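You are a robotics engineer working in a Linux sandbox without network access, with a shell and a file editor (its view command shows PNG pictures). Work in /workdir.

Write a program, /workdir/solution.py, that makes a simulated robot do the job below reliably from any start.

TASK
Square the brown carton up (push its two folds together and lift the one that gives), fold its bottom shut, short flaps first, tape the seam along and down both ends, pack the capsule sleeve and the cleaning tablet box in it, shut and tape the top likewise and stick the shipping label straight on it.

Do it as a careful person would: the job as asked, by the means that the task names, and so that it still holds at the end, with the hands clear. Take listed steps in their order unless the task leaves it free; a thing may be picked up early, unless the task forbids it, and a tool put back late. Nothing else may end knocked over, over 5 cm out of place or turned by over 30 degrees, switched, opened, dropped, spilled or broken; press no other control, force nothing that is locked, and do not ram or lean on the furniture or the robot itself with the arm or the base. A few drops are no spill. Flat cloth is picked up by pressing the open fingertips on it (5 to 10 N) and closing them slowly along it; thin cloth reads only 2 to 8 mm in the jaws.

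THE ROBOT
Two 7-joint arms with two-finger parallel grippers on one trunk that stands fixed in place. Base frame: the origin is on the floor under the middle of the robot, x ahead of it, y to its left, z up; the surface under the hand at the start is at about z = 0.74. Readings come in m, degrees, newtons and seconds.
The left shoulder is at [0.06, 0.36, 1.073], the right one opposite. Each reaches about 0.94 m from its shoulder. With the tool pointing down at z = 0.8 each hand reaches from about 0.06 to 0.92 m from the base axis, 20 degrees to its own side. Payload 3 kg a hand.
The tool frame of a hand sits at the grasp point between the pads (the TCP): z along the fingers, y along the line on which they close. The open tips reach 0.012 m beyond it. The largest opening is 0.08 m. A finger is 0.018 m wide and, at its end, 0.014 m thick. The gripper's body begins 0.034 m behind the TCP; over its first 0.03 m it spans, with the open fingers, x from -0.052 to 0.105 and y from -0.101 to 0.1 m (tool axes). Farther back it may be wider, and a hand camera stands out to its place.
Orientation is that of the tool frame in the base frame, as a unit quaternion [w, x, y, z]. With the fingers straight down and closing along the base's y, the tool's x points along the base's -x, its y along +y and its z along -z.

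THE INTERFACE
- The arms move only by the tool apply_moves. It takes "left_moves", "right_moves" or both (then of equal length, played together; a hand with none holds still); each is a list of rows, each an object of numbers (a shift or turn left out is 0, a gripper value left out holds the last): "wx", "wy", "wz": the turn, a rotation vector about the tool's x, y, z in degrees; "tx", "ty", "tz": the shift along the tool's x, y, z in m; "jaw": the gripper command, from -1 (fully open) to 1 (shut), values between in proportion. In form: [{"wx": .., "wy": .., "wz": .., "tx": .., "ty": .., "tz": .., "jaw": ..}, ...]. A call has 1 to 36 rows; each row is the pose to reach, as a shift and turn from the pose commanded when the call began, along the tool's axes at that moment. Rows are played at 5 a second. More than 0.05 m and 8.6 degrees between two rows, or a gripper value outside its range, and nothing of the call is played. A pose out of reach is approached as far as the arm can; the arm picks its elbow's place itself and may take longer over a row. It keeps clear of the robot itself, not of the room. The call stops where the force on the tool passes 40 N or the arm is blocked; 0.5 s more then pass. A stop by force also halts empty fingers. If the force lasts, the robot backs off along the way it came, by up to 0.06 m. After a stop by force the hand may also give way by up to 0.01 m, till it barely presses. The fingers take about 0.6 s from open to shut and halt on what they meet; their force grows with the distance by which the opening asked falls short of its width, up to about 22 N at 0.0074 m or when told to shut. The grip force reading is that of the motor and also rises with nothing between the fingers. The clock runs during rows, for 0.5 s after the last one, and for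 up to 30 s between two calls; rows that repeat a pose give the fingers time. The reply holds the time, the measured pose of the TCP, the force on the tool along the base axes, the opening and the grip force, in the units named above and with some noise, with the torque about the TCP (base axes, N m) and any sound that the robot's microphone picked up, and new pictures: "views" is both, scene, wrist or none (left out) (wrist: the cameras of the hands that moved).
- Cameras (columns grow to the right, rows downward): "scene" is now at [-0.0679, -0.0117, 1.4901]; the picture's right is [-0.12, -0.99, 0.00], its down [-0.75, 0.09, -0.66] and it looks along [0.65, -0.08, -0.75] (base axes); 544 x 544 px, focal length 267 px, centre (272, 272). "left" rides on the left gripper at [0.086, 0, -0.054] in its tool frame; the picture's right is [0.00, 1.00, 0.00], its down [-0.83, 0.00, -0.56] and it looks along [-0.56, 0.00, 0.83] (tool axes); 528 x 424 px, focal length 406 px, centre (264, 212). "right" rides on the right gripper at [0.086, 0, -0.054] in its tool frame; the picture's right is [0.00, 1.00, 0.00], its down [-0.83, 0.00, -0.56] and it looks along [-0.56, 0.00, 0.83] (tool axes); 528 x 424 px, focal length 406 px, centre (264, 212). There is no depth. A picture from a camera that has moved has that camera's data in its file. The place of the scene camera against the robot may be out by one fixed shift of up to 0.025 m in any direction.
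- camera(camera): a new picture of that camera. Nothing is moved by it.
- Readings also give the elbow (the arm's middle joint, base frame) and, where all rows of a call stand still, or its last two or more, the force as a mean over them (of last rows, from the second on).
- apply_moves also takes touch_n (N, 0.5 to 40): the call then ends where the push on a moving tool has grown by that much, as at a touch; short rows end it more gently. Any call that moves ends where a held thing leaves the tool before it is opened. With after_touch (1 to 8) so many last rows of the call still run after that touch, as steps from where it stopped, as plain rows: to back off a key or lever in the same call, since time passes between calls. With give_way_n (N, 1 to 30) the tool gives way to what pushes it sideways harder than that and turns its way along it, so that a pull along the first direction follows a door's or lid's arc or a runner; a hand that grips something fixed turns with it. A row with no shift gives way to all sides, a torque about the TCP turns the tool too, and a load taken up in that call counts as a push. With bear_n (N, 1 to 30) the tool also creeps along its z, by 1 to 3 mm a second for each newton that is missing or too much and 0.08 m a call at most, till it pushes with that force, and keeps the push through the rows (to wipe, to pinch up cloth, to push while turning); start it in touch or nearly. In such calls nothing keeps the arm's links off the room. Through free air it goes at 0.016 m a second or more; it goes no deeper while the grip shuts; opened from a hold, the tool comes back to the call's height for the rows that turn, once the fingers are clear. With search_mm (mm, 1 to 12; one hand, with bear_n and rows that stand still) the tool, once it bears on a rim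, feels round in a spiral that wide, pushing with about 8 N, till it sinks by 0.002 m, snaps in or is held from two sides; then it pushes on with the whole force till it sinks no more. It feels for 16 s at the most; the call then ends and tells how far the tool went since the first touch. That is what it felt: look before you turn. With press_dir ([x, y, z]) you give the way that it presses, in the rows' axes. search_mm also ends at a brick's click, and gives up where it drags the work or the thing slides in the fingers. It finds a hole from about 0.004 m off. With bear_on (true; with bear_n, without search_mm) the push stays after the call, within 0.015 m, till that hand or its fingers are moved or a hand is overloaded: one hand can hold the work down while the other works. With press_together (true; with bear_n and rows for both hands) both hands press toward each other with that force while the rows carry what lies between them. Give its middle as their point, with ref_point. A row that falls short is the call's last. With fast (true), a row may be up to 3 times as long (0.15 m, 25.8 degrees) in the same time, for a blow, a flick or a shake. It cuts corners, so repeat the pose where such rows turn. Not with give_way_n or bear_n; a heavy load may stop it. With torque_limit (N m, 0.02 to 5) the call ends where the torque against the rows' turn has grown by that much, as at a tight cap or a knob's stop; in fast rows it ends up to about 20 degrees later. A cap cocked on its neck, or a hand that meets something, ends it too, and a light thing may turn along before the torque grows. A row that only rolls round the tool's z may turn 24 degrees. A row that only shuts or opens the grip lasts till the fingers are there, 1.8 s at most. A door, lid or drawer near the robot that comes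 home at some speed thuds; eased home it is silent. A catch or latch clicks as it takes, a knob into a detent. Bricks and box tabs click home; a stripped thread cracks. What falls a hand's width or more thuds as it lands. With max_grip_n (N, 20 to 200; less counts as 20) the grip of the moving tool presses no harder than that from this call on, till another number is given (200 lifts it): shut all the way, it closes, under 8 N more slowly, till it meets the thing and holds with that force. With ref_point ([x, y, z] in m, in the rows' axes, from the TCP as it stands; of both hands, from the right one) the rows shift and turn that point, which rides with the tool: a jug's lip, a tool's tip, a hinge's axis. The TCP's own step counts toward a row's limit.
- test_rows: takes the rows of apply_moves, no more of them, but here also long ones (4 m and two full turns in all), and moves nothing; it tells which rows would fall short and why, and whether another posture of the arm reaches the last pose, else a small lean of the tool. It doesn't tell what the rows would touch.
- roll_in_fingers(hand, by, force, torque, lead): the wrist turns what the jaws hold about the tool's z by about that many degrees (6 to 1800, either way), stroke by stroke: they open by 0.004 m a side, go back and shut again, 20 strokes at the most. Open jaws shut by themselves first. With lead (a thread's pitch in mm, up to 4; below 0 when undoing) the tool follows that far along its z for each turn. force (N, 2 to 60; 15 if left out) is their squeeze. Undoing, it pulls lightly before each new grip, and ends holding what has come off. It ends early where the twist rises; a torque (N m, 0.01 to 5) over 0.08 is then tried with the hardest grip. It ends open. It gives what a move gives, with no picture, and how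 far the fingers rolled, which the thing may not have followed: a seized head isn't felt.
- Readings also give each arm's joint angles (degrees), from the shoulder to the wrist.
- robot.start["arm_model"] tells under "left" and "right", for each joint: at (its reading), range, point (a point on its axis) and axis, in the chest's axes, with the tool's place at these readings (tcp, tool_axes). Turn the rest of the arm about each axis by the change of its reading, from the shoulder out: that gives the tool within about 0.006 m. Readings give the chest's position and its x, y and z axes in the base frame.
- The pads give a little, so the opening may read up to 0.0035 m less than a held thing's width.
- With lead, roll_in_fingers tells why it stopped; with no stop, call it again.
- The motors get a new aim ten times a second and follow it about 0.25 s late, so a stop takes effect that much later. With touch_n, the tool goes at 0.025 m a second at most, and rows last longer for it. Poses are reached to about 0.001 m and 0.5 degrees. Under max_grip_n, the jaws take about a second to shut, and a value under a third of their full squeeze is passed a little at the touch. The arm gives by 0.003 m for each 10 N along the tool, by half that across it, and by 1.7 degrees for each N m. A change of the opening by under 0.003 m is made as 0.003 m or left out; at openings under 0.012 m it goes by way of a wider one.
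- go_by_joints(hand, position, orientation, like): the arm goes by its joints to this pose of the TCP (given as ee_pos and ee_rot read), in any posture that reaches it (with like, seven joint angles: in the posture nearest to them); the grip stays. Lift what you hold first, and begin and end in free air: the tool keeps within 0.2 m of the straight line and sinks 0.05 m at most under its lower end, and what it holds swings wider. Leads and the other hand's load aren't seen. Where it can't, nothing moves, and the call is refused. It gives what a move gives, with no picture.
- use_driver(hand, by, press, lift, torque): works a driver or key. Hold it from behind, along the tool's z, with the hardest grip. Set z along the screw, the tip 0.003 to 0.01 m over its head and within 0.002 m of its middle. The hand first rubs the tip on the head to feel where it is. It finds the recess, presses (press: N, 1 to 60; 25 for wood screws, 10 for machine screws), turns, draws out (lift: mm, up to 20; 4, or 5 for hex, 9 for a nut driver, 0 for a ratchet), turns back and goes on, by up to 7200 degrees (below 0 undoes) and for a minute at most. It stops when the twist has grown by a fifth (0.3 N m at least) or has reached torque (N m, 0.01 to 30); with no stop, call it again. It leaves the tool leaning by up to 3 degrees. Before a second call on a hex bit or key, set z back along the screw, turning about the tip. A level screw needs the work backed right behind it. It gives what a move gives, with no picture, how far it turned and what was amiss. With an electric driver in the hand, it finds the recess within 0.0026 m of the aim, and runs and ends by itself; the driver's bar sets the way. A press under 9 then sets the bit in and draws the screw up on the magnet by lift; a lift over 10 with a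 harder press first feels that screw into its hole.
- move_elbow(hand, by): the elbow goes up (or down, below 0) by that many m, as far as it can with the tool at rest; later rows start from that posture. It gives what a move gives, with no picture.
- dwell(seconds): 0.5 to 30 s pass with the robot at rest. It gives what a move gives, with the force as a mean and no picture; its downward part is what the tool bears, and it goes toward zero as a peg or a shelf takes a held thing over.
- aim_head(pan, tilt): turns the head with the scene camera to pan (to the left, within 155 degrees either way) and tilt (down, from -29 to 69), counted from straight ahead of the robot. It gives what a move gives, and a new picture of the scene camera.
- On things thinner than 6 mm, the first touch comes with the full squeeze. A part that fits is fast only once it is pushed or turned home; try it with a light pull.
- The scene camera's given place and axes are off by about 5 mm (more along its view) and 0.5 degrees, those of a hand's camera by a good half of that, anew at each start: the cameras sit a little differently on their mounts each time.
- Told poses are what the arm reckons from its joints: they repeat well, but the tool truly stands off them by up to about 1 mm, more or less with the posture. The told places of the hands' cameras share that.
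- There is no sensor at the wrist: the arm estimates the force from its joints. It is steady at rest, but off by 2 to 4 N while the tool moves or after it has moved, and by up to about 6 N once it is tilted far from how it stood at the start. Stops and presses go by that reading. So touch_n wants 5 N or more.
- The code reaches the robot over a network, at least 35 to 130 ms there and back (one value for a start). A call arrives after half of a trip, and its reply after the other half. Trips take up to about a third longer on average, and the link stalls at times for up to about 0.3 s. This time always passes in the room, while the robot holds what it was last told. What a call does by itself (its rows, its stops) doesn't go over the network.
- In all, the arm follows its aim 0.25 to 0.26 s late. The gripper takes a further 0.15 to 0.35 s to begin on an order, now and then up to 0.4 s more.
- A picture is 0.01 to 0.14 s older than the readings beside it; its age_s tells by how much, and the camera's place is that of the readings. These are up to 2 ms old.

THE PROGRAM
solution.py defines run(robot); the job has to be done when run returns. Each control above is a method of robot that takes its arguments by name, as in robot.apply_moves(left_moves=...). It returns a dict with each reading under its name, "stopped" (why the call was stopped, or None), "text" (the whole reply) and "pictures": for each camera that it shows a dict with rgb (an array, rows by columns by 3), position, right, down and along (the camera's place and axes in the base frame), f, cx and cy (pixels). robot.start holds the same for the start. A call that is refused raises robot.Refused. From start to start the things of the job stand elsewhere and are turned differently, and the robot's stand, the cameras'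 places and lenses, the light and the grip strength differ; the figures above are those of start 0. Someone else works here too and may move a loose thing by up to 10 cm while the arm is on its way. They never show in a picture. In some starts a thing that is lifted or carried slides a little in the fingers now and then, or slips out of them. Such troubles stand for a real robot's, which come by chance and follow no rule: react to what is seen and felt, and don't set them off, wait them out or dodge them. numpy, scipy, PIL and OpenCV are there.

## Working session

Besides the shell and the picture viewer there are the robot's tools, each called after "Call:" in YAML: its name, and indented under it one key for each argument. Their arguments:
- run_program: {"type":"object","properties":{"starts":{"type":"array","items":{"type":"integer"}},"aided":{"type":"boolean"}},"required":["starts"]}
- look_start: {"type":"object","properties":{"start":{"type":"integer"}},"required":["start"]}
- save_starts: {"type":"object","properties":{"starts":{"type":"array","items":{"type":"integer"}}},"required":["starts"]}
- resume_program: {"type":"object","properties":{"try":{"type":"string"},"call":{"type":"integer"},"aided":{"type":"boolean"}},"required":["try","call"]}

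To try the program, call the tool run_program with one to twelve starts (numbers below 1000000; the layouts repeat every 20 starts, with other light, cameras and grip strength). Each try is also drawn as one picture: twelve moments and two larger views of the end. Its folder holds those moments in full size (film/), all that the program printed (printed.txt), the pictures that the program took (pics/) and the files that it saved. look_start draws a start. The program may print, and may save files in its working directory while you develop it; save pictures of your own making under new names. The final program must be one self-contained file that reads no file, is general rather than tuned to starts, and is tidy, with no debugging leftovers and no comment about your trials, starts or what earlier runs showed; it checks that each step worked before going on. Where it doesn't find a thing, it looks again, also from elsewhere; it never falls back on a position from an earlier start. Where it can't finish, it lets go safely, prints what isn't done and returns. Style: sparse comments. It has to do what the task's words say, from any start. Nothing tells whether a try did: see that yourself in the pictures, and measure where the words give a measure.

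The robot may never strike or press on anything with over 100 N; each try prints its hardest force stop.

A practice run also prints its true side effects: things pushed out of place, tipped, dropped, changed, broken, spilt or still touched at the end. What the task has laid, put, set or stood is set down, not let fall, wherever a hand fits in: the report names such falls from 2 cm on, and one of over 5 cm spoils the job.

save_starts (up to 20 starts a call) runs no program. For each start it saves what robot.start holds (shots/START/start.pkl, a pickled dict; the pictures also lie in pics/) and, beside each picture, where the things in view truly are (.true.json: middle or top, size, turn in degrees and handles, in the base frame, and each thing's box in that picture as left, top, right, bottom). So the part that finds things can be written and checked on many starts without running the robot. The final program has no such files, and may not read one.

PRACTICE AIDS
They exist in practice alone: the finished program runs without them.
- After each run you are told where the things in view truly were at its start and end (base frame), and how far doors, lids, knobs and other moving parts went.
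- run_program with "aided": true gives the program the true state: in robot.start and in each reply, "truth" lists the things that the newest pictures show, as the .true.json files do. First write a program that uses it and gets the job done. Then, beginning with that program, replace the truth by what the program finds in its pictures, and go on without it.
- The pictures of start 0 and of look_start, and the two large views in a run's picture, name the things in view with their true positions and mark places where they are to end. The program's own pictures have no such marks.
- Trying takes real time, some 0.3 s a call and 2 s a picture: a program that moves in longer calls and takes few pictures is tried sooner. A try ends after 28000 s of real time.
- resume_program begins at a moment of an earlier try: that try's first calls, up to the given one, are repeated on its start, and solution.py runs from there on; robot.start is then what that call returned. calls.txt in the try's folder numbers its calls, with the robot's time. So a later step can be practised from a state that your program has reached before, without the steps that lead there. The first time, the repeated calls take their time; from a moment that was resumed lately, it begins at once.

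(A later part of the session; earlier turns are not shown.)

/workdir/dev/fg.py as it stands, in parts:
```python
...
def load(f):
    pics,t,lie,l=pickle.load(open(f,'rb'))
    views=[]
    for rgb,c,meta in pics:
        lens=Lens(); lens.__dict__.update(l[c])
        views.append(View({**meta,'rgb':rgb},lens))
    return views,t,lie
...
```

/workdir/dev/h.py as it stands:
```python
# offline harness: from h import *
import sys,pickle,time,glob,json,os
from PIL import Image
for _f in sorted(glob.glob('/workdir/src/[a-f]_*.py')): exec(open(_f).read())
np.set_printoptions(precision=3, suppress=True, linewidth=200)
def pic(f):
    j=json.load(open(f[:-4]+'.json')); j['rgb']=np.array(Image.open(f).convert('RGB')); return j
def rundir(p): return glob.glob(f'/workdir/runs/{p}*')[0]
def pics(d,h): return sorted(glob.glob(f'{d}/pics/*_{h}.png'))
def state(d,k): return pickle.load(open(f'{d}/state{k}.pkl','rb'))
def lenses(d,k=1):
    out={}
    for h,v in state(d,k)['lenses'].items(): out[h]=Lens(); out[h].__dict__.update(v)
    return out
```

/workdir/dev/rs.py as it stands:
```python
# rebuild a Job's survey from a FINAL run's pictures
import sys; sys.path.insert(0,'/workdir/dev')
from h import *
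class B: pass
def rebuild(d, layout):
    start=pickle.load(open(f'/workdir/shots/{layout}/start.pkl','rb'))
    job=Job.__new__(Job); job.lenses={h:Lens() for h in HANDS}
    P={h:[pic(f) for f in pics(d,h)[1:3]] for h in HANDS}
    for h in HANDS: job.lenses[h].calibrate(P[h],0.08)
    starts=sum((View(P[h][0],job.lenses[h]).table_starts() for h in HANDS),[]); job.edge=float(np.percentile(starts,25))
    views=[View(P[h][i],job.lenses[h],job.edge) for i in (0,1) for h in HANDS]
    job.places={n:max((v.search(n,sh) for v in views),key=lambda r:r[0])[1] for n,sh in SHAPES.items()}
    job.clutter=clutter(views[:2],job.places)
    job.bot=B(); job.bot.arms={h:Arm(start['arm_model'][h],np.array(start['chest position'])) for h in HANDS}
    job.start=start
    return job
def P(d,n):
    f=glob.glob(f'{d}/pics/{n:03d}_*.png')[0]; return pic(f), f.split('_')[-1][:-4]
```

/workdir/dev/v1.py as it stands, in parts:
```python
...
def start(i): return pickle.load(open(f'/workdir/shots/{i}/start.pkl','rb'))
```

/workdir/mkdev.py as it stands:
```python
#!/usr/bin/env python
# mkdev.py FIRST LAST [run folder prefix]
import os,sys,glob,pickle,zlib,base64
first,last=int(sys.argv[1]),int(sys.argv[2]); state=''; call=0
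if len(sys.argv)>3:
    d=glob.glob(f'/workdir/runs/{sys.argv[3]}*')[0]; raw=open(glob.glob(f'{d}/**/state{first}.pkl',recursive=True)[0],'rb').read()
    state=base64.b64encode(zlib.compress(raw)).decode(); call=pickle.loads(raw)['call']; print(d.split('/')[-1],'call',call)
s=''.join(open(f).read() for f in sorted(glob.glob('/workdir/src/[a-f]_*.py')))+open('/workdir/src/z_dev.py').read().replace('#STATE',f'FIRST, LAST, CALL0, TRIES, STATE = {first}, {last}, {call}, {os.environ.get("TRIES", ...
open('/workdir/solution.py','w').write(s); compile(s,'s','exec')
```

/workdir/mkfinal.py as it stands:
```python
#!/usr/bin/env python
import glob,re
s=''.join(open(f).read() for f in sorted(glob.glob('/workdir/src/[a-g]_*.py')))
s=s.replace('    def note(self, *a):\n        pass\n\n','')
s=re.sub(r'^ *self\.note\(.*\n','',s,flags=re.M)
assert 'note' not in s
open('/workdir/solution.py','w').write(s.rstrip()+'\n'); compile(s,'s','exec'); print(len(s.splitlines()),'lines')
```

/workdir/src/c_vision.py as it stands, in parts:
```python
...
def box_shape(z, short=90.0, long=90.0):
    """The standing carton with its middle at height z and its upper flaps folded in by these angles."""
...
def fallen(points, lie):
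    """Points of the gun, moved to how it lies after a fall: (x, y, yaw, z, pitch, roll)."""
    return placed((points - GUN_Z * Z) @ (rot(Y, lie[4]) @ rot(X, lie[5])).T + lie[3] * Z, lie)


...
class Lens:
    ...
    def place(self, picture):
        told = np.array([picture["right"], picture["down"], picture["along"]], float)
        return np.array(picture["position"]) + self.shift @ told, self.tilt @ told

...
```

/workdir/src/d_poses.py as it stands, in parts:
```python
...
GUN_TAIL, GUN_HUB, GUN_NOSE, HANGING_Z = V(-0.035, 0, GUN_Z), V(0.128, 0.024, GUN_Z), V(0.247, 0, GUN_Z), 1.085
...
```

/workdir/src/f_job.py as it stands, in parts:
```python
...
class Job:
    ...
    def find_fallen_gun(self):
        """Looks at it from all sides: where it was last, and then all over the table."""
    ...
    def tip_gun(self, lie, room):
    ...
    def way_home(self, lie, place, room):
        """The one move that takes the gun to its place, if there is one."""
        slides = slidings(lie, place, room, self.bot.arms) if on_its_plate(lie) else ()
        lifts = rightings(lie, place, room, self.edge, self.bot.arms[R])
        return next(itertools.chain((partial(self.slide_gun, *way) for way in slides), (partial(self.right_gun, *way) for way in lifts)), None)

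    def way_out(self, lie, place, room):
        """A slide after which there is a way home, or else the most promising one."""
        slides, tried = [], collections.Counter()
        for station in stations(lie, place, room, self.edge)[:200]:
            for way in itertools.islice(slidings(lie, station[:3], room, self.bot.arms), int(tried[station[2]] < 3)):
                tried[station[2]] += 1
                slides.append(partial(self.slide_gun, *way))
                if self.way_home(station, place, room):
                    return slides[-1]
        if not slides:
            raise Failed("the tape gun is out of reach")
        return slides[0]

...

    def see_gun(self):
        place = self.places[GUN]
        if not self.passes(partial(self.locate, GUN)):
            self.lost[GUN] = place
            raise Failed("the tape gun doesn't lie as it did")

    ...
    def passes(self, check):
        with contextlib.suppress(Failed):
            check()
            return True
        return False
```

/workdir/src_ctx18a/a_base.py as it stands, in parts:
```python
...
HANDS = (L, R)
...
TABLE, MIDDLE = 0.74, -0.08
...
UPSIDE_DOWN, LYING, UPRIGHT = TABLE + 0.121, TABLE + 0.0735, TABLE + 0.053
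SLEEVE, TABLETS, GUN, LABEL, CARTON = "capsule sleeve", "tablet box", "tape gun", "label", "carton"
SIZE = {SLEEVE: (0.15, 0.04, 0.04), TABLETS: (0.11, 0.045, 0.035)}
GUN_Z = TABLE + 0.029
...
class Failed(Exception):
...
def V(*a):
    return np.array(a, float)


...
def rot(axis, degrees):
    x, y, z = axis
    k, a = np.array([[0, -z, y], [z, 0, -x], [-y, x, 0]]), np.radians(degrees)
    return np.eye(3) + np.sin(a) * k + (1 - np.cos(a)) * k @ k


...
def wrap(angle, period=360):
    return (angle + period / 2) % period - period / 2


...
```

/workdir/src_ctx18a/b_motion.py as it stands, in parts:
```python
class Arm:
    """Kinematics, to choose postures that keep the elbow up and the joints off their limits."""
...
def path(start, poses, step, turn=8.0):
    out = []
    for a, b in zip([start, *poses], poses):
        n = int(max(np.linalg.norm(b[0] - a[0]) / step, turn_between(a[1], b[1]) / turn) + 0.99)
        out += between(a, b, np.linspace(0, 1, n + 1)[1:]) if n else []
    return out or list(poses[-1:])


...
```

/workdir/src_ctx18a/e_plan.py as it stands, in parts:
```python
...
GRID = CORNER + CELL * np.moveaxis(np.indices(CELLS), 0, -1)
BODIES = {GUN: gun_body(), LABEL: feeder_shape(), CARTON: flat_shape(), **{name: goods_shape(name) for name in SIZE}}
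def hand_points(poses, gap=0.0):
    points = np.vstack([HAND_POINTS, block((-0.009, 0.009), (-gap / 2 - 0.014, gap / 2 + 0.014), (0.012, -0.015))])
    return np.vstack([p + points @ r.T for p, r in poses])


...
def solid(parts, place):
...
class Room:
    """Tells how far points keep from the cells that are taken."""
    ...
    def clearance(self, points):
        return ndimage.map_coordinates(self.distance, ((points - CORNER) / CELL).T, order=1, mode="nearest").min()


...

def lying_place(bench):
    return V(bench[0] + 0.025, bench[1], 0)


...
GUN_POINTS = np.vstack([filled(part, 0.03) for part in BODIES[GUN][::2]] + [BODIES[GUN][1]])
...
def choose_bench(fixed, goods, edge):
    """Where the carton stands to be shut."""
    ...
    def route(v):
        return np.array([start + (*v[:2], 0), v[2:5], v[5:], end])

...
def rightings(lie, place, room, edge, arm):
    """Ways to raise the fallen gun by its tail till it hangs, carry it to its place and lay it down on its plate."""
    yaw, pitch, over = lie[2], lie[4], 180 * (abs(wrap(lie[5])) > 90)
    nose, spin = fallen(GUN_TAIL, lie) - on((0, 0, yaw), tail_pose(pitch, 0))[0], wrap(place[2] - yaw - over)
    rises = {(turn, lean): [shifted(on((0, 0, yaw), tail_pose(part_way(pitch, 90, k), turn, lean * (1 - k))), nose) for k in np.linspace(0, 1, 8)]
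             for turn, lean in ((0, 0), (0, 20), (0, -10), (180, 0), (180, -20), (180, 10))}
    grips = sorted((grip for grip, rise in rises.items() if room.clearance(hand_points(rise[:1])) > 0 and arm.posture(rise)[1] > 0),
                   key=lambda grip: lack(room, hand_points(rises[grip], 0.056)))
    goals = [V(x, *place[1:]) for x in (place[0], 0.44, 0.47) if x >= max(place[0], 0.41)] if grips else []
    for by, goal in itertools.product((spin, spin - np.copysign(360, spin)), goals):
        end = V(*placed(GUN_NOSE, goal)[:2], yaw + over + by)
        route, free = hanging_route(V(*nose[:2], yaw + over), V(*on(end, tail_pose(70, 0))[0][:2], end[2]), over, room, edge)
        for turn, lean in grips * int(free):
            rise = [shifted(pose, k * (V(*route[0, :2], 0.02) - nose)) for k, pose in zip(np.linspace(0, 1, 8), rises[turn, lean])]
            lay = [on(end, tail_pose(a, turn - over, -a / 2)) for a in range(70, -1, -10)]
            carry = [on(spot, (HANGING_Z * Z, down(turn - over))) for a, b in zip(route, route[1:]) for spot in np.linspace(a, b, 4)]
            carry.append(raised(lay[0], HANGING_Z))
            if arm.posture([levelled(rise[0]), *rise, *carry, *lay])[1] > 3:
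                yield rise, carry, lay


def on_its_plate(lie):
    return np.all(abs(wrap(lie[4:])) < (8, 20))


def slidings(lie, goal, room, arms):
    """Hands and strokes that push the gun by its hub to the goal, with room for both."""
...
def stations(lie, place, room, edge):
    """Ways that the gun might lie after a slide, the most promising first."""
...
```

```bash
cd /workdir && cp -r src src_ctx19a && python - <<'EOF'
import re
p='/workdir/src/e_plan.py'; s=open(p).read()
s=s.replace('''def lying_place(bench):''','''def trimmed(cells, point):
    """The clutter, with the thing nearest to the point taken to be no taller than the gun."""
    things, gaps = ndimage.label(cells)[0], np.linalg.norm(GRID - point, axis=-1) + 10 * ~cells
    return cells & ((things != things.flat[gaps.argmin()]) | (GRID[..., 2] < TABLE + 0.065))


def lying_place(bench):''')
old='''k * (V(*route[0, :2], 0.02) - nose))'''
new='''k * V(*(route[0] - nose)[:2], max(0.02, 0.02 - nose[2])))'''
assert old in s; s=s.replace(old,new)
open(p,'w').write(s)
p='/workdir/src/f_job.py'; s=open(p).read()
a=s.index('    def way_out('); b=s.index('    def see_gun(')
s=s[:a]+'''    def next_move(self, lie, place, rooms):
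        """A way home, or a slide after which there is one, in the first room that has it. Else the most promising slide."""
        slides = []
        for room in rooms:
            move, tried = self.way_home(lie, place, room), collections.Counter()
            if move:
                return move
            for station in stations(lie, place, room, self.edge)[:200]:
                for way in itertools.islice(slidings(lie, station[:3], room, self.bot.arms), int(tried[station[2]] < 3)):
                    tried[station[2]] += 1
                    slides.append(partial(self.slide_gun, *way))
                    if self.way_home(station, place, room):
                        return slides[-1]
        if not slides:
            raise Failed("the tape gun is out of reach")
        return slides[0]

    def fetch_gun(self, place):
        """Brings a gun that has slipped out back to its place."""
        self.passes(partial(self.locate, CARTON, self.shapes[CARTON].copy))
        things = [solid(self.shapes[CARTON], self.places[CARTON]), *(solid(BODIES[name], self.places[name]) for name in (LABEL, *SIZE))]
        for _ in range(7):
            lie = self.find_fallen_gun()
            rooms = [Room(cells, *things) for cells in (self.clutter, trimmed(self.clutter, self.places[GUN]))]
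            if abs(wrap(lie[5], 180)) > 60:
                self.tip_gun(lie, rooms[0])
            elif on_its_plate(lie) and np.all(abs(wrap(place - lie[:3])) < (0.018, 0.018, 8)):
                self.places[GUN] = lie[:3]
                return
            else:
                self.next_move(lie, place, rooms)()
        raise Failed("the tape gun isn't back in its place")

'''+s[b:]
open(p,'w').write(s)
EOF
cat > dev/dead2.py <<'EOF'
# offline: gun recovery planner from lies at/on the pile or elsewhere.  python dev/dead2.py 'range(20)' [near|any|top|carton]
import sys; sys.path.insert(0,'/workdir/dev')
from rs import *
from multiprocessing import Pool
LAY=pickle.load(open('/workdir/dev/layouts.pkl','rb')); F=pickle.load(open('/workdir/dev/fail154.pkl','rb'))
MODE=sys.argv[2] if len(sys.argv)>2 else 'near'
def case(k):
    rng=np.random.default_rng(abs(k))
    if k<0: o=F[-k]; z=o['z']
    else: o=LAY[k%20]; z=(UPRIGHT,UPSIDE_DOWN)[k//20%2]
    low=trimmed(o['clutter'],V(0.5,-0.65,TABLE)); pile=o['clutter']&(GRID[...,1]<-0.42)
    carton=box_shape(z,85,48)
    true=Room(low,solid(BODIES[LABEL],o['places'][LABEL]),solid(carton,o['bench']))
    if k<0: return o,true,carton,o['lie']
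    near=Room(solid(carton,o['bench'])) if MODE=='carton' else Room(pile&low)
    for _ in range(20000):
        roll=180*(rng.random()<0.4); hub=V(rng.uniform(o['edge']+0.04,0.7),rng.uniform(-0.58,0.15),rng.uniform(-180,180))
        lie=V(*hub,GUN_Z,0,roll); lie[:2]+=hub[:2]-fallen(GUN_HUB,lie)[:2]
        if MODE=='top':
            lie[4]=rng.choice([15,-15,0]); lie[3]=GUN_Z+0.06 if lie[4]>=0 else GUN_Z+0.01
            pts=fallen(GUN_POINTS,lie); under=Room(pile&low).clearance
            if true.clearance(pts)>-0.006 and under(fallen(GUN_HUB if lie[4]<=0 else GUN_TAIL,lie)[None]-0.05*Z)<0 and hub[1]>-0.6: return o,true,carton,lie
            continue
        pts=fallen(GUN_POINTS,lie)
        if true.clearance(pts)>-0.008 and pts[:,0].min()>o['edge']-0.07 and (MODE=='any' or near.clearance(pts)<0.012): return o,true,carton,lie
def go(k):
    c=case(k)
    if c is None: return k,True,np.zeros(6),['none'],0
    o,true,carton,lie=c; first=lie.copy(); t=time.time()
    arms={h:Arm(o['start']['arm_model'][h],np.array(o['start']['chest position'])) for h in HANDS}
    job=Job.__new__(Job); job.bot=B(); job.bot.arms=arms; job.edge=o['edge']; job.places=dict(o['places']); job.shapes={CARTON:carton}; job.clutter=o['clutter']
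    job.places[CARTON]=job.places[SLEEVE]=job.places[TABLETS]=o['bench']
    if k==-6: job.places[TABLETS]=V(0.34,-0.44,-150)
    job.passes=lambda f:True; log=[]; st={'lie':lie}
    def find(): job.places[GUN]=fallen(V(0.06,0,GUN_Z),st['lie']); return st['lie'].copy()
    job.find_fallen_gun=find
    def flag(poses,gap): c=true.clearance(hand_points(poses,gap)); return '!%.0f'%(1000*c) if c<-0.003 else ''
    def right(rise,carry,lay):
        p,r=lay[-1]; yaw=np.degrees(np.arctan2(*(carry[-2][0]-p)[1::-1])); st['lie']=V(*(p-rot(Z,yaw)@GUN_TAIL)[:2],yaw,GUN_Z,0,0)
        log.append('R%.0f'%sum(np.degrees(Rotation.from_matrix(b[1]@a[1].T).as_rotvec()[2]) for a,b in zip(carry,carry[1:-1]))+flag(rise,0.03))
    def slide(h,poses):
        lie=st['lie']; turn=sum(np.degrees(Rotation.from_matrix(b[1]@a[1].T).as_rotvec()[2]) for a,b in zip(poses,poses[1:]))
        new=lie+V(0,0,turn,0,0,0); new[3:5]=GUN_Z,0; new[:2]+=poses[-1][0][:2]-fallen(GUN_HUB,new)[:2]; st['lie']=new
        log.append('S%s%.0f/%.0f'%(h[0],100*np.linalg.norm((poses[-1][0]-poses[1][0])[:2]),turn)+flag(poses,0.07))
    job.right_gun=right; job.slide_gun=slide
    try: job.fetch_gun(o['places'][GUN]); ok=True
    except Failed: ok=False
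    return k,ok,first,log,time.time()-t
if __name__=='__main__':
    ks=eval(sys.argv[1])
    with Pool(2) as p: out=p.map(go,ks,1)
    for k,ok,first,log,t in out:
        if not ok or any('!' in l for l in log) or len(ks)<15 or t>60 or len(log)>3: print(k,'ok' if ok else 'DEAD',first.round(2),' '.join(log),'%.0fs'%t)
    print(sum(o[1] for o in out),'of',len(out),'clean',sum(o[1] and not any('!' in l for l in o[3]) for o in out),'mean t %.1f'%np.mean([o[4] for o in out]),'moves %.1f'%np.mean([len(o[3]) for o in out]))
EOF
python dev/dead2.py '[-4,-6]'; time python dev/dead2.py 'range(40)' near
```

```text
-4 ok [  0.5   -0.52  24.5    0.82  15.   -18.  ] R-27 5s
-6 ok [  0.49  -0.48 350.     0.76  -1.5  174.  ] Sr6/0 R-170 4s
2 of 2 clean 2 mean t 4.7 moves 1.5
40 of 40 clean 40 mean t 2.3 moves 1.8
real	0m50.651s
user	1m32.768s
sys	0m1.210s
```

```bash
cd /workdir && (python dev/dead2.py 'range(40)' top; python dev/dead2.py 'range(40)' carton) 2>&1 | tail -30; sed -n 160,184p runs/154_start6006/calls.txt | tr '\n' ';'; echo; sed -n 455,480p runs/154_start6004/calls.txt | tr '\n' ';'
```

```text
21 ok [  0.53  -0.5   65.72   0.83  15.   180.  ] Sr13/0 Sr8/0 R117 Sr11/0 3s
40 of 40 clean 40 mean t 3.3 moves 2.4
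24 ok [   0.53   -0.2  -116.62    0.77    0.    180.  ] Sr6/0 R-65!-15 2s
40 of 40 clean 39 mean t 2.4 moves 1.8
160 411.0 s camera;161 425.1 s apply_moves;162 426.3 s apply_moves;163 428.2 s go_by_joints;164 430.7 s apply_moves;165 430.8 s camera;166 432.5 s apply_moves;167 434.8 s go_by_joints;168 435.9 s apply_moves;169 437.3 s apply_moves;170 437.4 s camera;171 440.6 s apply_moves;172 440.7 s camera;173 445.8 s apply_moves;174 445.8 s camera;175 447.1 s apply_moves;176 454.0 s go_by_joints;177 456.2 s apply_moves;178 456.2 s camera;179 470.2 s apply_moves;180 471.4 s apply_moves;181 473.2 s go_by_joints;182 475.8 s apply_moves;183 475.8 s camera;184 477.6 s apply_moves;
455 1168.5 s camera;456 1169.9 s apply_moves;457 1176.9 s go_by_joints;458 1179.1 s apply_moves;459 1179.2 s camera;460 1195.9 s apply_moves;461 1197.1 s apply_moves;462 1199.1 s go_by_joints;463 1201.1 s apply_moves;464 1201.2 s camera;465 1203.0 s apply_moves;466 1203.2 s camera;467 1207.0 s apply_moves;468 1210.2 s apply_moves;469 1212.3 s apply_moves;470 1212.4 s camera;471 1212.5 s camera;472 1216.5 s apply_moves;473 1220.7 s apply_moves;474 1220.8 s camera;475 1222.6 s apply_moves;476 1224.0 s apply_moves;477 1226.6 s go_by_joints;478 1227.8 s apply_moves;479 1229.2 s apply_moves;480 1233.4 s go_by_joints;
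```

```bash
cd /workdir && for d in 154_start6006 154_start6004; do paste <(grep camera runs/$d/calls.txt | cut -d' ' -f1) <(ls runs/$d/pics | grep png | grep -v ^000) | tr '\t' ':' | sed 's/.png//' | tail -n +20 | tr '\n' ' '; echo; done
cat > dev/mkstate2.py <<'EOF'
# state for resuming a FINAL run with a lost gun: mkstate2.py DIR LAYOUT CALL STEP taped(0/1) [tablets x y yaw] [sleeve x y yaw]
import sys; sys.path.insert(0,'/workdir/dev')
from rs import *
d,layout,call,step,taped=sys.argv[1],*map(int,sys.argv[2:6]); v=list(map(float,sys.argv[6:]))
job=rebuild(d,layout); places=dict(job.places); home=places[GUN].copy()
bench=choose_bench(Room(job.clutter,*(solid(BODIES[n],places[n]) for n in (GUN,LABEL))),Room(job.clutter,*(solid(BODIES[n],places[n]) for n in SIZE)),job.edge)
places[CARTON]=bench.copy(); z=UPRIGHT if step==14 else UPSIDE_DOWN
if step==14: places[SLEEVE]=places[TABLETS]=places[CARTON]
else:
    if v: places[TABLETS]=V(*v[:3])
    if v[3:]: places[SLEEVE]=V(*v[3:6])
print('bench',bench,places)
pickle.dump({"call":call,"start":{n:job.start[n] for n in ("arm_model","chest position")},"aim":None,"lenses":{c:l.__dict__ for c,l in job.lenses.items()},
  "job":dict(places=places,shapes={CARTON:box_shape(z,*((90,90) if taped else (85,50)))},edge=job.edge,clutter=job.clutter,bench=bench,lost={GUN:home},
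   strips=[UPSIDE_DOWN]*(step==14)+[z]*taped,fresh_strip=bool(taped))},open(d+f'/state{step}.pkl','wb'))
EOF
python dev/mkstate2.py runs/154_start6006 6 143 6 0 0.34 -0.44 -150 0.58 0.2 20 && TRIES=8 ./mkdev.py 6 17 154_start6006
```

```text
110:138_left 119:148_left 122:152_right 127:157_left 133:164_right 146:178_left 151:183_right 153:185_right 155:188_right 160:193_right 165:199_left 170:204_right 172:206_right 174:208_right 178:213_right 183:218_left 188:224_right 190:226_right 192:228_right 196:232_right 201:238_left 206:243_right 208:245_right 210:247_right 214:252_right 219:257_left 222:260_right 224:263_right 226:265_right 230:269_right 233:273_left 236:276_right 238:278_right 240:280_right 244:284_right 247:288_left 250:291_right 252:293_right 254:295_right 258:299_right 
118:148_right 123:153_left 129:160_right 164:198_left 168:203_left 169:204_right 173:208_left 180:216_left 185:221_left 194:231_left 199:237_left 208:247_left 212:251_left 214:253_left 225:265_left 229:269_left 231:271_left 242:283_left 246:287_left 256:298_left 261:303_left 271:314_left 276:319_right 281:324_left 287:331_right 301:345_left 306:350_right 308:352_right 312:357_right 316:361_right 329:375_right 331:377_right 333:379_right 338:384_right 353:400_right 355:402_right 357:404_right 361:408_right 366:414_left 371:419_right 376:424_left 382:430_right 421:471_left 426:476_right 428:478_right 433:483_right 438:488_right 446:497_left 451:502_right 453:504_right 455:506_right 459:510_right 464:515_left 466:517_left 470:522_left 471:523_right 474:526_left 482:534_right 509:563_left 
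bench [ 0.43 -0.12 -2.  ] {'carton': array([ 0.43, -0.12, -2.  ]), 'tape gun': array([ 0.492, -0.442,  0.   ]), 'label': array([  0.417,   0.271, -39.   ]), 'capsule sleeve': array([ 0.58,  0.2 , 20.  ]), 'tablet box': array([   0.34,   -0.44, -150.  ])}
154_start6006 call 143
```

Call:
resume_program:
  try: "154_start6006"
  call: 143
  aided: true

```text
start 6006: the program ran to its end; ended at 1259 s after 359 calls; force stops 0; side effects: cleaning tablet box was let fall 3 cm into its place; picture: runs/155_start6006/film.png
truly, at the start (base frame, m): capsule sleeve middle [0.608, -0.057, 0.76], turned 70.0 degrees; brown carton inside top [0.355, -0.085, 0.813], turned -105.0 degrees; cleaning tablet box middle [0.575, -0.263, 0.757], turned -141.0 degrees; shipping label middle [0.416, 0.271, 0.815], turned -129.0 degrees; red tape gun middle [0.584, -0.427, 0.769], turned 0.0 degrees; brown carton back top flap middle [0.444, -0.254, 0.751], turned to 0.0 degrees (shut 90.0, open 0.0); leaflet middle [0.81, -0.038, 0.873], turned -94.0 degrees; label feeder middle [0.437, 0.254, 0.777], turned -129.0 degrees; long dark post middle [0.565, 0.405, 0.832], turned -90.0 degrees; brown carton front top flap middle [0.481, -0.119, 0.742], turned to 0.0 degrees (shut 90.0, open 0.0); brown carton back wall middle [0.36, -0.231, 0.751], turned to 178.0 degrees (shut 90.0, open 0.0); brown carton left top flap middle [0.485, -0.089, 0.748], turned to 0.0 degrees (shut 90.0, open 0.0); brown carton left wall middle [0.406, -0.067, 0.748], turned to 2.0 degrees (shut 90.0, open 0.0); long dark post middle [0.565, 0.455, 0.832], turned -90.0 degrees; brown carton back bottom flap middle [0.277, -0.208, 0.751], turned to 0.0 degrees (shut 90.0, open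 0.0); brown carton left bottom flap middle [0.326, -0.045, 0.748], turned to 0.0 degrees (shut 90.0, open 0.0)
truly, at the end (base frame, m): brown carton middle [0.505, -0.11, 0.792], turned -90.0 degrees; shipping label middle [0.461, -0.105, 0.845], turned 3.0 degrees; long dark post middle [0.565, 0.405, 0.832], turned -90.0 degrees; label feeder middle [0.437, 0.255, 0.777], turned -129.0 degrees; long dark post middle [0.565, 0.455, 0.832], turned -90.0 degrees; folded orange t-shirt middle [0.469, -0.644, 0.791], turned -93.0 degrees; short pale post middle [0.565, 0.505, 0.818], turned -90.0 degrees; folded orange t-shirt middle [0.472, -0.64, 0.771], turned -89.0 degrees; pale shelf middle [0.37, 0.52, 0.745], turned -90.0 degrees; brown carton right top flap middle [0.433, -0.177, 0.839], turned to 90.0 degrees (shut 90.0, open 0.0); folded orange t-shirt middle [0.47, -0.634, 0.75], turned -91.0 degrees; short pale post middle [0.565, 0.555, 0.818], turned -90.0 degrees; brown carton right wall middle [0.434, -0.212, 0.792], turned to 89.7 degrees (shut 90.0, open 0.0); post rack middle [0.565, 0.48, 0.758], turned -90.0 degrees; red tape gun middle [0.6, -0.425, 0.769], turned -3.0 degrees; brown carton back top flap middle [0.397, -0.111, 0.843], turned to 90.3 degrees (shut 90.0, open 0.0)
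truly, parts that move: brown carton back top flap turns from 90 (shut) to 0 (open) degrees: 0 at the start, -111.1 to 90.3 on the way, 90.3 at the end; brown carton front top flap turns from 90 (shut) to 0 (open) degrees: 0 at the start, -111.8 to 90.3 on the way, 90.3 at the end; brown carton back wall turns from 90 (shut) to 0 (open) degrees: 178 at the start, 47.6 to 178 on the way, 90.3 at the end; brown carton left top flap turns from 90 (shut) to 0 (open) degrees: 0 at the start, 0 to 134.2 on the way, 90 at the end; brown carton left wall turns from 90 (shut) to 0 (open) degrees: 2 at the start, 2 to 132.4 on the way, 89.7 at the end; brown carton back bottom flap turns from 90 (shut) to 0 (open) degrees: 0 at the start, 0 to 90.4 on the way, 90 at the end; brown carton left bottom flap turns from 90 (shut) to 0 (open) degrees: 0 at the start, 0 to 151 on the way, 89.7 at the end; brown carton front bottom flap turns from 90 (shut) to 0 (open) degrees: 0 at the start, 0 to 90.4 on the way, 90 at the end
t hand): the force on the tool changed by as much as was asked; the commanded
  fallen 288 0.504 -0.437 -3 z0.770 p1 r0 m0.93 4 | true 0.504 -0.438 -3 z0.769 tilt 0
  car 0.431 -0.107 [ 1.3 90.  90. ] m0.93 err 2 0 -0.1 bb90 bw92 lb92 lw88
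  car 0.431 -0.107 [ 1.7 90.  90. ] m0.93 err 2 -0 0.3 bb90 bw92 lb92 lw88
  tails [0.529 0.338]
7 lay the carton on its si t750 c300
  confirm car [ 0 -5 0] 0.7837
  car 0.456 -0.120 [0.5 1. ] m0.95 err ? bb90 bt1 lt-0 lw87
8 stand it upright t789 c313
  confirm car [-3 -5 0] 0.7646
  car 0.430 -0.121 [-0.7  0.   0. ] m0.97 err 1 -0 1.0 bt1 bw93 lt-0 lw87
9 spread the top's long fl t823 c325
  confirm car [5 1 0] 0.8137
  car 0.431 -0.121 [ -0.3   0.  -64. ] m0.96 err 1 0 0.8 bt-63 bw92 lt-0 lw88
10 pack the capsule sleeve t862 c340
  cap 0.601 0.240 [30.3] m0.88 err 1 -0 -0.7 
  cap 0.600 0.240 [30.4] m0.89 err 0 -0 -0.6 
  take left [  0.6    0.24 210.41] 28 0 0.0014 
  confirm cap [0. 0. 0.] 0.9691
  grip 0.0392 17.7000
  SLID 354 cap [45. -1. 42.] [53.  0. 32.] -92.0 17
  car 0.432 -0.110 [  0.4   0.  -64. ] m0.87 err 2 -0 1.0 bt-63 bw92 lt-0 lw88
11 pack the tablet box t900 c358
  tab 0.340 -0.439 [-149.9] m0.93 err 0 1 0.1 
  take right [   0.34   -0.44 -149.91] 28 14 0.0084 
  confirm tab [0. 0. 0.] 0.8862
  grip 0.0456 29.0000
  car 0.433 -0.110 [  0.5   0.  -64. ] m0.81 err 2 -0 0.8 bt-63 bw92 lt-0 lw88
12 fold the top's short fla t943 c379
  confirm car [ 4 -3 2] 0.7780
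  car 0.433 -0.110 [ -0.1  85.  -64. ] m0.88 err 2 -0 0.4 bb90 bt-63 bw92 lb90 lt81 lw88
13 fold the top's long flap t997 c393
  confirm car [ 2 -2 -1] 0.9469
  car 0.433 -0.113 [ 0.3 85.  50. ] m0.90 err 1 -1 0.6 bb90 bt43 bw90 lt86 lw90
14 tape the top t1055 c407
  tap 0.503 -0.437 [356.8] m0.87 err -1 1 -0.2 
  confirm car [-2 2 -2] 0.7493
  hold [ 79 32 -20 121 36  1 -15] [-1 0 9] 0.1000
  confirm tap [ 0.75 -0.75  0.375] 0.8110
  gun [ 16 53 30 70 23 117 51] 36.9000
  roll [-1 8 0] heard: rip, rip
  roll [-1 3 2] heard: rip, rip
  roll [-2 3 2] 
  slid -0.0017 7.8000
  roll [-3 5 16] heard: rip, rip, rip
  roll [-2 4 10] heard: rip, rip, rip, rip
  hold2 [-4 2 10]
  roll [-1 -7 2] heard: rip
  roll [-2 -7 2] heard: rip, rip
  roll [-2 4 1] heard: snap
  car 0.435 -0.111 [ 0.9 90.  90. ] m0.95 err 1 -1 0.6 bb90 bt90 bw90 lt90 lw90
  tails [0.428 0.326]
15 stick the label on t1167 c464
  lab 0.417 0.271 [-38.9] m0.93 err 1 0 0.1 
  peel right 25 58
  confirm lab [-0.75  0.  -0.375] 0.9163
  lab 0.461 -0.104 [92.8] m0.99 err 0 1 -0.2 
END 16
```

```bash
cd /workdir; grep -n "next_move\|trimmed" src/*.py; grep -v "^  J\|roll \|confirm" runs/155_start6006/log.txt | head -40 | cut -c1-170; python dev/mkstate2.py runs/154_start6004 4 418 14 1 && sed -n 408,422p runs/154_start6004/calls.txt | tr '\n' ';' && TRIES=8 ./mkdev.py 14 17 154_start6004
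```

```text
src/e_plan.py:61:def trimmed(cells, point):
src/f_job.py:402:    def next_move(self, lie, place, rooms):
src/f_job.py:425:            rooms = [Room(cells, *things) for cells in (self.clutter, trimmed(self.clutter, self.places[GUN]))]
src/f_job.py:432:                self.next_move(lie, place, rooms)()
6 tape the bottom t0 c143
  car 0.430 -0.109 [0.3] m0.93 err 2 1 -0.2 bb53 bw93 lb92 lw87
  fallen 164 0.491 -0.481 -10 z0.762 p-2 r176 m0.87 4 | true 0.491 -0.482 -9 z0.761 tilt 176
  ! 167 stopped in row 15 (right hand): the force on the tool changed by as much as was asked; the commanded
  MOVED gun calls 167 168 t437 [ 0.581 -0.514  0.769] [ 0.581 -0.455  0.769] tcp 0.05>0.05
  fallen 180 0.487 -0.423 -8 z0.762 p-2 r177 m0.92 4 | true 0.488 -0.424 -8 z0.761 tilt 176
  righting 0.0220 [-0.2 0.4 0.7]
  MOVED gun calls 184 185 t488 [ 0.578 -0.453  0.767] [ 0.768 -0.479  0.915] tcp 0.13>0.14
  righting 0.0220 [ 0 1 -5]
  MOVED gun calls 185 186 t496 [ 0.768 -0.479  0.915] [ 0.61  -0.425  0.952] tcp 0.14>0.14
  MOVED gun calls 186 187 t498 [ 0.61  -0.425  0.952] [ 0.685 -0.425  0.953] tcp 0.14>0.14
  righting 0.0220 [ 2 1 -6]
  MOVED gun calls 187 188 t506 [ 0.685 -0.425  0.953] [ 0.599 -0.425  0.797] tcp 0.14>0.14
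  MOVED gun calls 188 189 t507 [ 0.599 -0.425  0.797] [ 0.596 -0.426  0.769] tcp 0.14>0.14
  righting 0.0220 [-2 0 5]
  fallen 203 0.502 -0.442 0 z0.770 p1 r0 m0.89 4 | true 0.503 -0.443 0 z0.769 tilt 0
  tap 0.501 -0.442 [-0.2] m0.87 err -2 1 -0.2 
  hold [ 93 25 -35 124 34  9 -13] [-2 -1 11] 0.0000
  gun [ 30 45  7 67 39 127 48] 37.6000
  slid -0.0017 8.9000
  hold2 [-3 1 14]
  ! 244 stopped in row 20 (right hand): the held thing left the tool; the commanded pose is now the measured
  SLID 244 gun [-37.  17.  12.] [-35.  14.  44.] -10.0 0
  TROUBLE c244 ['tape', 'put_back', 'set_down', 'move', 'move_all', 'play', 'take']
[(array([ 0.432, -0.071,  1.029]), [121.9, -7.1, -74.4, 137.7, -25.3, 17.5, 23.8]), (array([ 0.559, -0.443,  0.8  ]), [-15.9, 23.8, 11.2, 143.2, 30.9, -5.2, -37.3])]
  car 0.431 -0.106 [2.1] m0.91 err 2 1 0.7 bb90 bw92 lb92 lw88
  fallen 272 0.510 -0.429 -9 z0.770 p1 r0 m0.91 4 | true 0.511 -0.430 -10 z0.769 tilt 0
  ! 275 stopped in row 19 (right hand): the force on the tool changed by as much as was asked; the commanded
  fallen 288 0.504 -0.437 -3 z0.770 p1 r0 m0.93 4 | true 0.504 -0.438 -3 z0.769 tilt 0
  car 0.431 -0.107 [ 1.3 90.  90. ] m0.93 err 2 0 -0.1 bb90 bw92 lb92 lw88
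  car 0.431 -0.107 [ 1.7 90.  90. ] m0.93 err 2 -0 0.3 bb90 bw92 lb92 lw88
  tails [0.529 0.338]
7 lay the carton on its si t750 c300
  car 0.456 -0.120 [0.5 1. ] m0.95 err ? bb90 bt1 lt-0 lw87
8 stand it upright t789 c313
  car 0.430 -0.121 [-0.7  0.   0. ] m0.97 err 1 -0 1.0 bt1 bw93 lt-0 lw87
9 spread the top's long fl t823 c325
  car 0.431 -0.121 [ -0.3   0.  -64. ] m0.96 err 1 0 0.8 bt-63 bw92 lt-0 lw88
10 pack the capsule sleeve t862 c340
  cap 0.601 0.240 [30.3] m0.88 err 1 -0 -0.7 
bench [ 0.42 -0.11 -8.  ] {'carton': array([ 0.42, -0.11, -8.  ]), 'tape gun': array([ 0.472, -0.388, -2.25 ]), 'label': array([  0.603,   0.17 , -25.   ]), 'capsule sleeve': array([ 0.42, -0.11, -8.  ]), 'tablet box': array([ 0.42, -0.11, -8.  ])}
408 1070.6 s apply_moves;409 1074.5 s apply_moves;410 1076.3 s apply_moves;411 1079.2 s apply_moves;412 1081.4 s apply_moves;413 1083.3 s apply_moves;414 1084.5 s apply_moves;415 1087.4 s go_by_joints;416 1088.6 s apply_moves;417 1090.9 s apply_moves;418 1092.2 s apply_moves;419 1094.1 s go_by_joints;420 1096.2 s apply_moves;421 1096.3 s camera;422 1097.7 s apply_moves;154_start6004 call 418
```

Call:
resume_program:
  try: "154_start6004"
  call: 418
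  aided: true

```text
start 6004: the program ran to its end; ended at 1368 s after 105 calls; force stops 0; side effects: cleaning tablet box was let fall 3 cm into its place; picture: runs/156_start6004/film.png
truly, at the start (base frame, m): capsule sleeve middle [0.433, 0.242, 0.76], turned 18.0 degrees; brown carton inside top [0.365, -0.022, 0.813], turned -75.0 degrees; cleaning tablet box middle [0.658, -0.224, 0.757], turned -37.0 degrees; shipping label middle [0.601, 0.171, 0.815], turned -115.0 degrees; label feeder middle [0.624, 0.16, 0.777], turned -115.0 degrees; long dark post middle [0.615, 0.455, 0.832], turned -90.0 degrees; red tape gun middle [0.567, -0.374, 0.769], turned -3.0 degrees; long dark post middle [0.615, 0.505, 0.832], turned -90.0 degrees; brown carton back top flap middle [0.528, -0.122, 0.751], turned to 0.0 degrees (shut 90.0, open 0.0); brown carton back wall middle [0.445, -0.145, 0.751], turned to 178.0 degrees (shut 90.0, open 0.0); leaflet middle [0.85, -0.055, 0.873], turned -84.0 degrees; short pale post middle [0.615, 0.555, 0.818], turned -90.0 degrees; brown carton left top flap middle [0.48, 0.041, 0.748], turned to 0.0 degrees (shut 90.0, open 0.0); post rack middle [0.615, 0.53, 0.758], turned -90.0 degrees; brown carton back bottom flap middle [0.361, -0.168, 0.751], turned to 0.0 degrees (shut 90.0, open 0.0); short pale post middle [0.615, 0.605, 0.818], turned -90.0 degrees
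truly, at the end (base frame, m): brown carton middle [0.501, -0.099, 0.792], turned -94.0 degrees; shipping label middle [0.459, -0.097, 0.845], turned -4.0 degrees; folded orange t-shirt middle [0.515, -0.63, 0.791], turned -102.0 degrees; long dark post middle [0.615, 0.455, 0.832], turned -90.0 degrees; folded orange t-shirt middle [0.52, -0.595, 0.771], turned -90.0 degrees; long dark post middle [0.615, 0.505, 0.832], turned -90.0 degrees; folded orange t-shirt middle [0.52, -0.585, 0.75], turned -92.0 degrees; brown carton right top flap middle [0.424, -0.159, 0.839], turned to 90.0 degrees (shut 90.0, open 0.0); red tape gun middle [0.578, -0.375, 0.769], turned -2.0 degrees; brown carton right wall middle [0.421, -0.195, 0.792], turned to 89.8 degrees (shut 90.0, open 0.0); pale shelf middle [0.42, 0.57, 0.745], turned -90.0 degrees; short pale post middle [0.615, 0.555, 0.818], turned -90.0 degrees; post rack middle [0.615, 0.53, 0.758], turned -90.0 degrees; short pale post middle [0.615, 0.605, 0.818], turned -90.0 degrees; label feeder middle [0.624, 0.16, 0.777], turned -115.0 degrees; brown carton back top flap middle [0.393, -0.091, 0.843], turned to 90.3 degrees (shut 90.0, open 0.0)
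truly, parts that move: brown carton back top flap turns from 90 (shut) to 0 (open) degrees: 0 at the start, -111.5 to 90.4 on the way, 90.3 at the end; brown carton back wall turns from 90 (shut) to 0 (open) degrees: 178 at the start, 47.5 to 178 on the way, 90.2 at the end; brown carton left top flap turns from 90 (shut) to 0 (open) degrees: 0 at the start, 0 to 135.4 on the way, 90 at the end; brown carton back bottom flap turns from 90 (shut) to 0 (open) degrees: 0 at the start, 0 to 90.4 on the way, 90 at the end; brown carton left wall turns from 90 (shut) to 0 (open) degrees: 2 at the start, 2 to 132.5 on the way, 89.8 at the end; brown carton left bottom flap turns from 90 (shut) to 0 (open) degrees: 0 at the start, 0 to 150.4 on the way, 89.7 at the end; brown carton front bottom flap turns from 90 (shut) to 0 (open) degrees: 0 at the start, 0 to 90.4 on the way, 90 at the end; brown carton front top flap turns from 90 (shut) to 0 (open) degrees: 90.3 at the start, 90.3 to 90.3 on the way, 90.3 at the end
14 tape the top t0 c418
  car 0.431 -0.095 [-4.2] m0.94 err 2 -1 -0.0 bb90 bt90 bw90 lb90 lt90 lw90
  fallen 437 0.498 -0.516 24 z0.823 p15 r-18 m0.88 4 | true 0.500 -0.516 24 z0.822 tilt 23
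  fallen 447 0.498 -0.516 24 z0.823 p15 r-16 m0.89 4 | true 0.500 -0.516 24 z0.822 tilt 23
  righting 0.0248 [1 4 4]
  MOVED gun calls 451 452 t1187 [ 0.577 -0.466  0.798] [ 0.746 -0.384  0.912] tcp 0.13>0.14
  righting 0.0218 [ 0 1 -2]
  MOVED gun calls 452 453 t1193 [ 0.746 -0.384  0.912] [ 0.668 -0.379  0.95 ] tcp 0.14>0.14
  righting 0.0218 [ 1 1 -3]
  MOVED gun calls 453 454 t1200 [ 0.668 -0.379  0.95 ] [ 0.585 -0.376  0.792] tcp 0.14>0.15
  MOVED gun calls 454 455 t1202 [ 0.585 -0.376  0.792] [ 0.581 -0.375  0.772] tcp 0.15>0.14
  righting 0.0218 [-2 2 8]
  fallen 471 0.483 -0.390 -1 z0.769 p1 r2 m0.87 4 | true 0.484 -0.389 -2 z0.769 tilt 0
  car 0.431 -0.096 [-4.2 90.  90. ] m0.94 err 2 -2 -0.0 bb90 bt90 bw90 lb90 lt90 lw90
  tails [0.515 0.36 ]
15 stick the label on t1260 c481
  lab 0.602 0.170 [-25.2] m0.95 err 1 -1 -0.2 
  peel right 0 45
  confirm lab [-2 0 0] 0.9801
  ! refused go_by_joints right it found no way there; nothing moved
  lab 0.459 -0.097 [85.9] m0.92 err 0 -0 -0.1 
END 16
```

```bash
cd /workdir && ./mkfinal.py && cp solution.py final_v7.py && diff final_v6.py final_v7.py; grep -c "" solution.py; grep -n "note(\|open(\|pickle\|truth" solution.py; python -m pyflakes solution.py 2>/dev/null
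```

```text
1769 lines
852a853,858
> def trimmed(cells, point):
>     """The clutter, with the thing nearest to the point taken to be no taller than the gun."""
>     things, gaps = ndimage.label(cells)[0], np.linalg.norm(GRID - point, axis=-1) + 10 * ~cells
>     return cells & ((things != things.flat[gaps.argmin()]) | (GRID[..., 2] < TABLE + 0.065))
> 
> 
1058c1064
<             rise = [shifted(pose, k * (V(*route[0, :2], 0.02) - nose)) for k, pose in zip(np.linspace(0, 1, 8), rises[turn, lean])]
---
>             rise = [shifted(pose, k * V(*(route[0] - nose)[:2], max(0.02, 0.02 - nose[2]))) for k, pose in zip(np.linspace(0, 1, 8), rises[turn, lean])]
1512,1520c1518,1530
<     def way_out(self, lie, place, room):
<         """A slide after which there is a way home, or else the most promising one."""
<         slides, tried = [], collections.Counter()
<         for station in stations(lie, place, room, self.edge)[:200]:
<             for way in itertools.islice(slidings(lie, station[:3], room, self.bot.arms), int(tried[station[2]] < 3)):
<                 tried[station[2]] += 1
<                 slides.append(partial(self.slide_gun, *way))
<                 if self.way_home(station, place, room):
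<                     return slides[-1]
---
>     def next_move(self, lie, place, rooms):
>         """A way home, or a slide after which there is one, in the first room that has it. Else the most promising slide."""
>         slides = []
>         for room in rooms:
>             move, tried = self.way_home(lie, place, room), collections.Counter()
>             if move:
>                 return move
>             for station in stations(lie, place, room, self.edge)[:200]:
>                 for way in itertools.islice(slidings(lie, station[:3], room, self.bot.arms), int(tried[station[2]] < 3)):
>                     tried[station[2]] += 1
>                     slides.append(partial(self.slide_gun, *way))
>                     if self.way_home(station, place, room):
>                         return slides[-1]
1528c1538
<         room = self.room(LABEL, *SIZE, extra=[solid(self.shapes[CARTON], self.places[CARTON])])
---
>         things = [solid(self.shapes[CARTON], self.places[CARTON]), *(solid(BODIES[name], self.places[name]) for name in (LABEL, *SIZE))]
1530a1541
>             rooms = [Room(cells, *things) for cells in (self.clutter, trimmed(self.clutter, self.places[GUN]))]
1532c1543
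<                 self.tip_gun(lie, room)
---
>                 self.tip_gun(lie, rooms[0])
1537c1548
<                 (self.way_home(lie, place, room) or self.way_out(lie, place, room))()
---
>                 self.next_move(lie, place, rooms)()
1769
```

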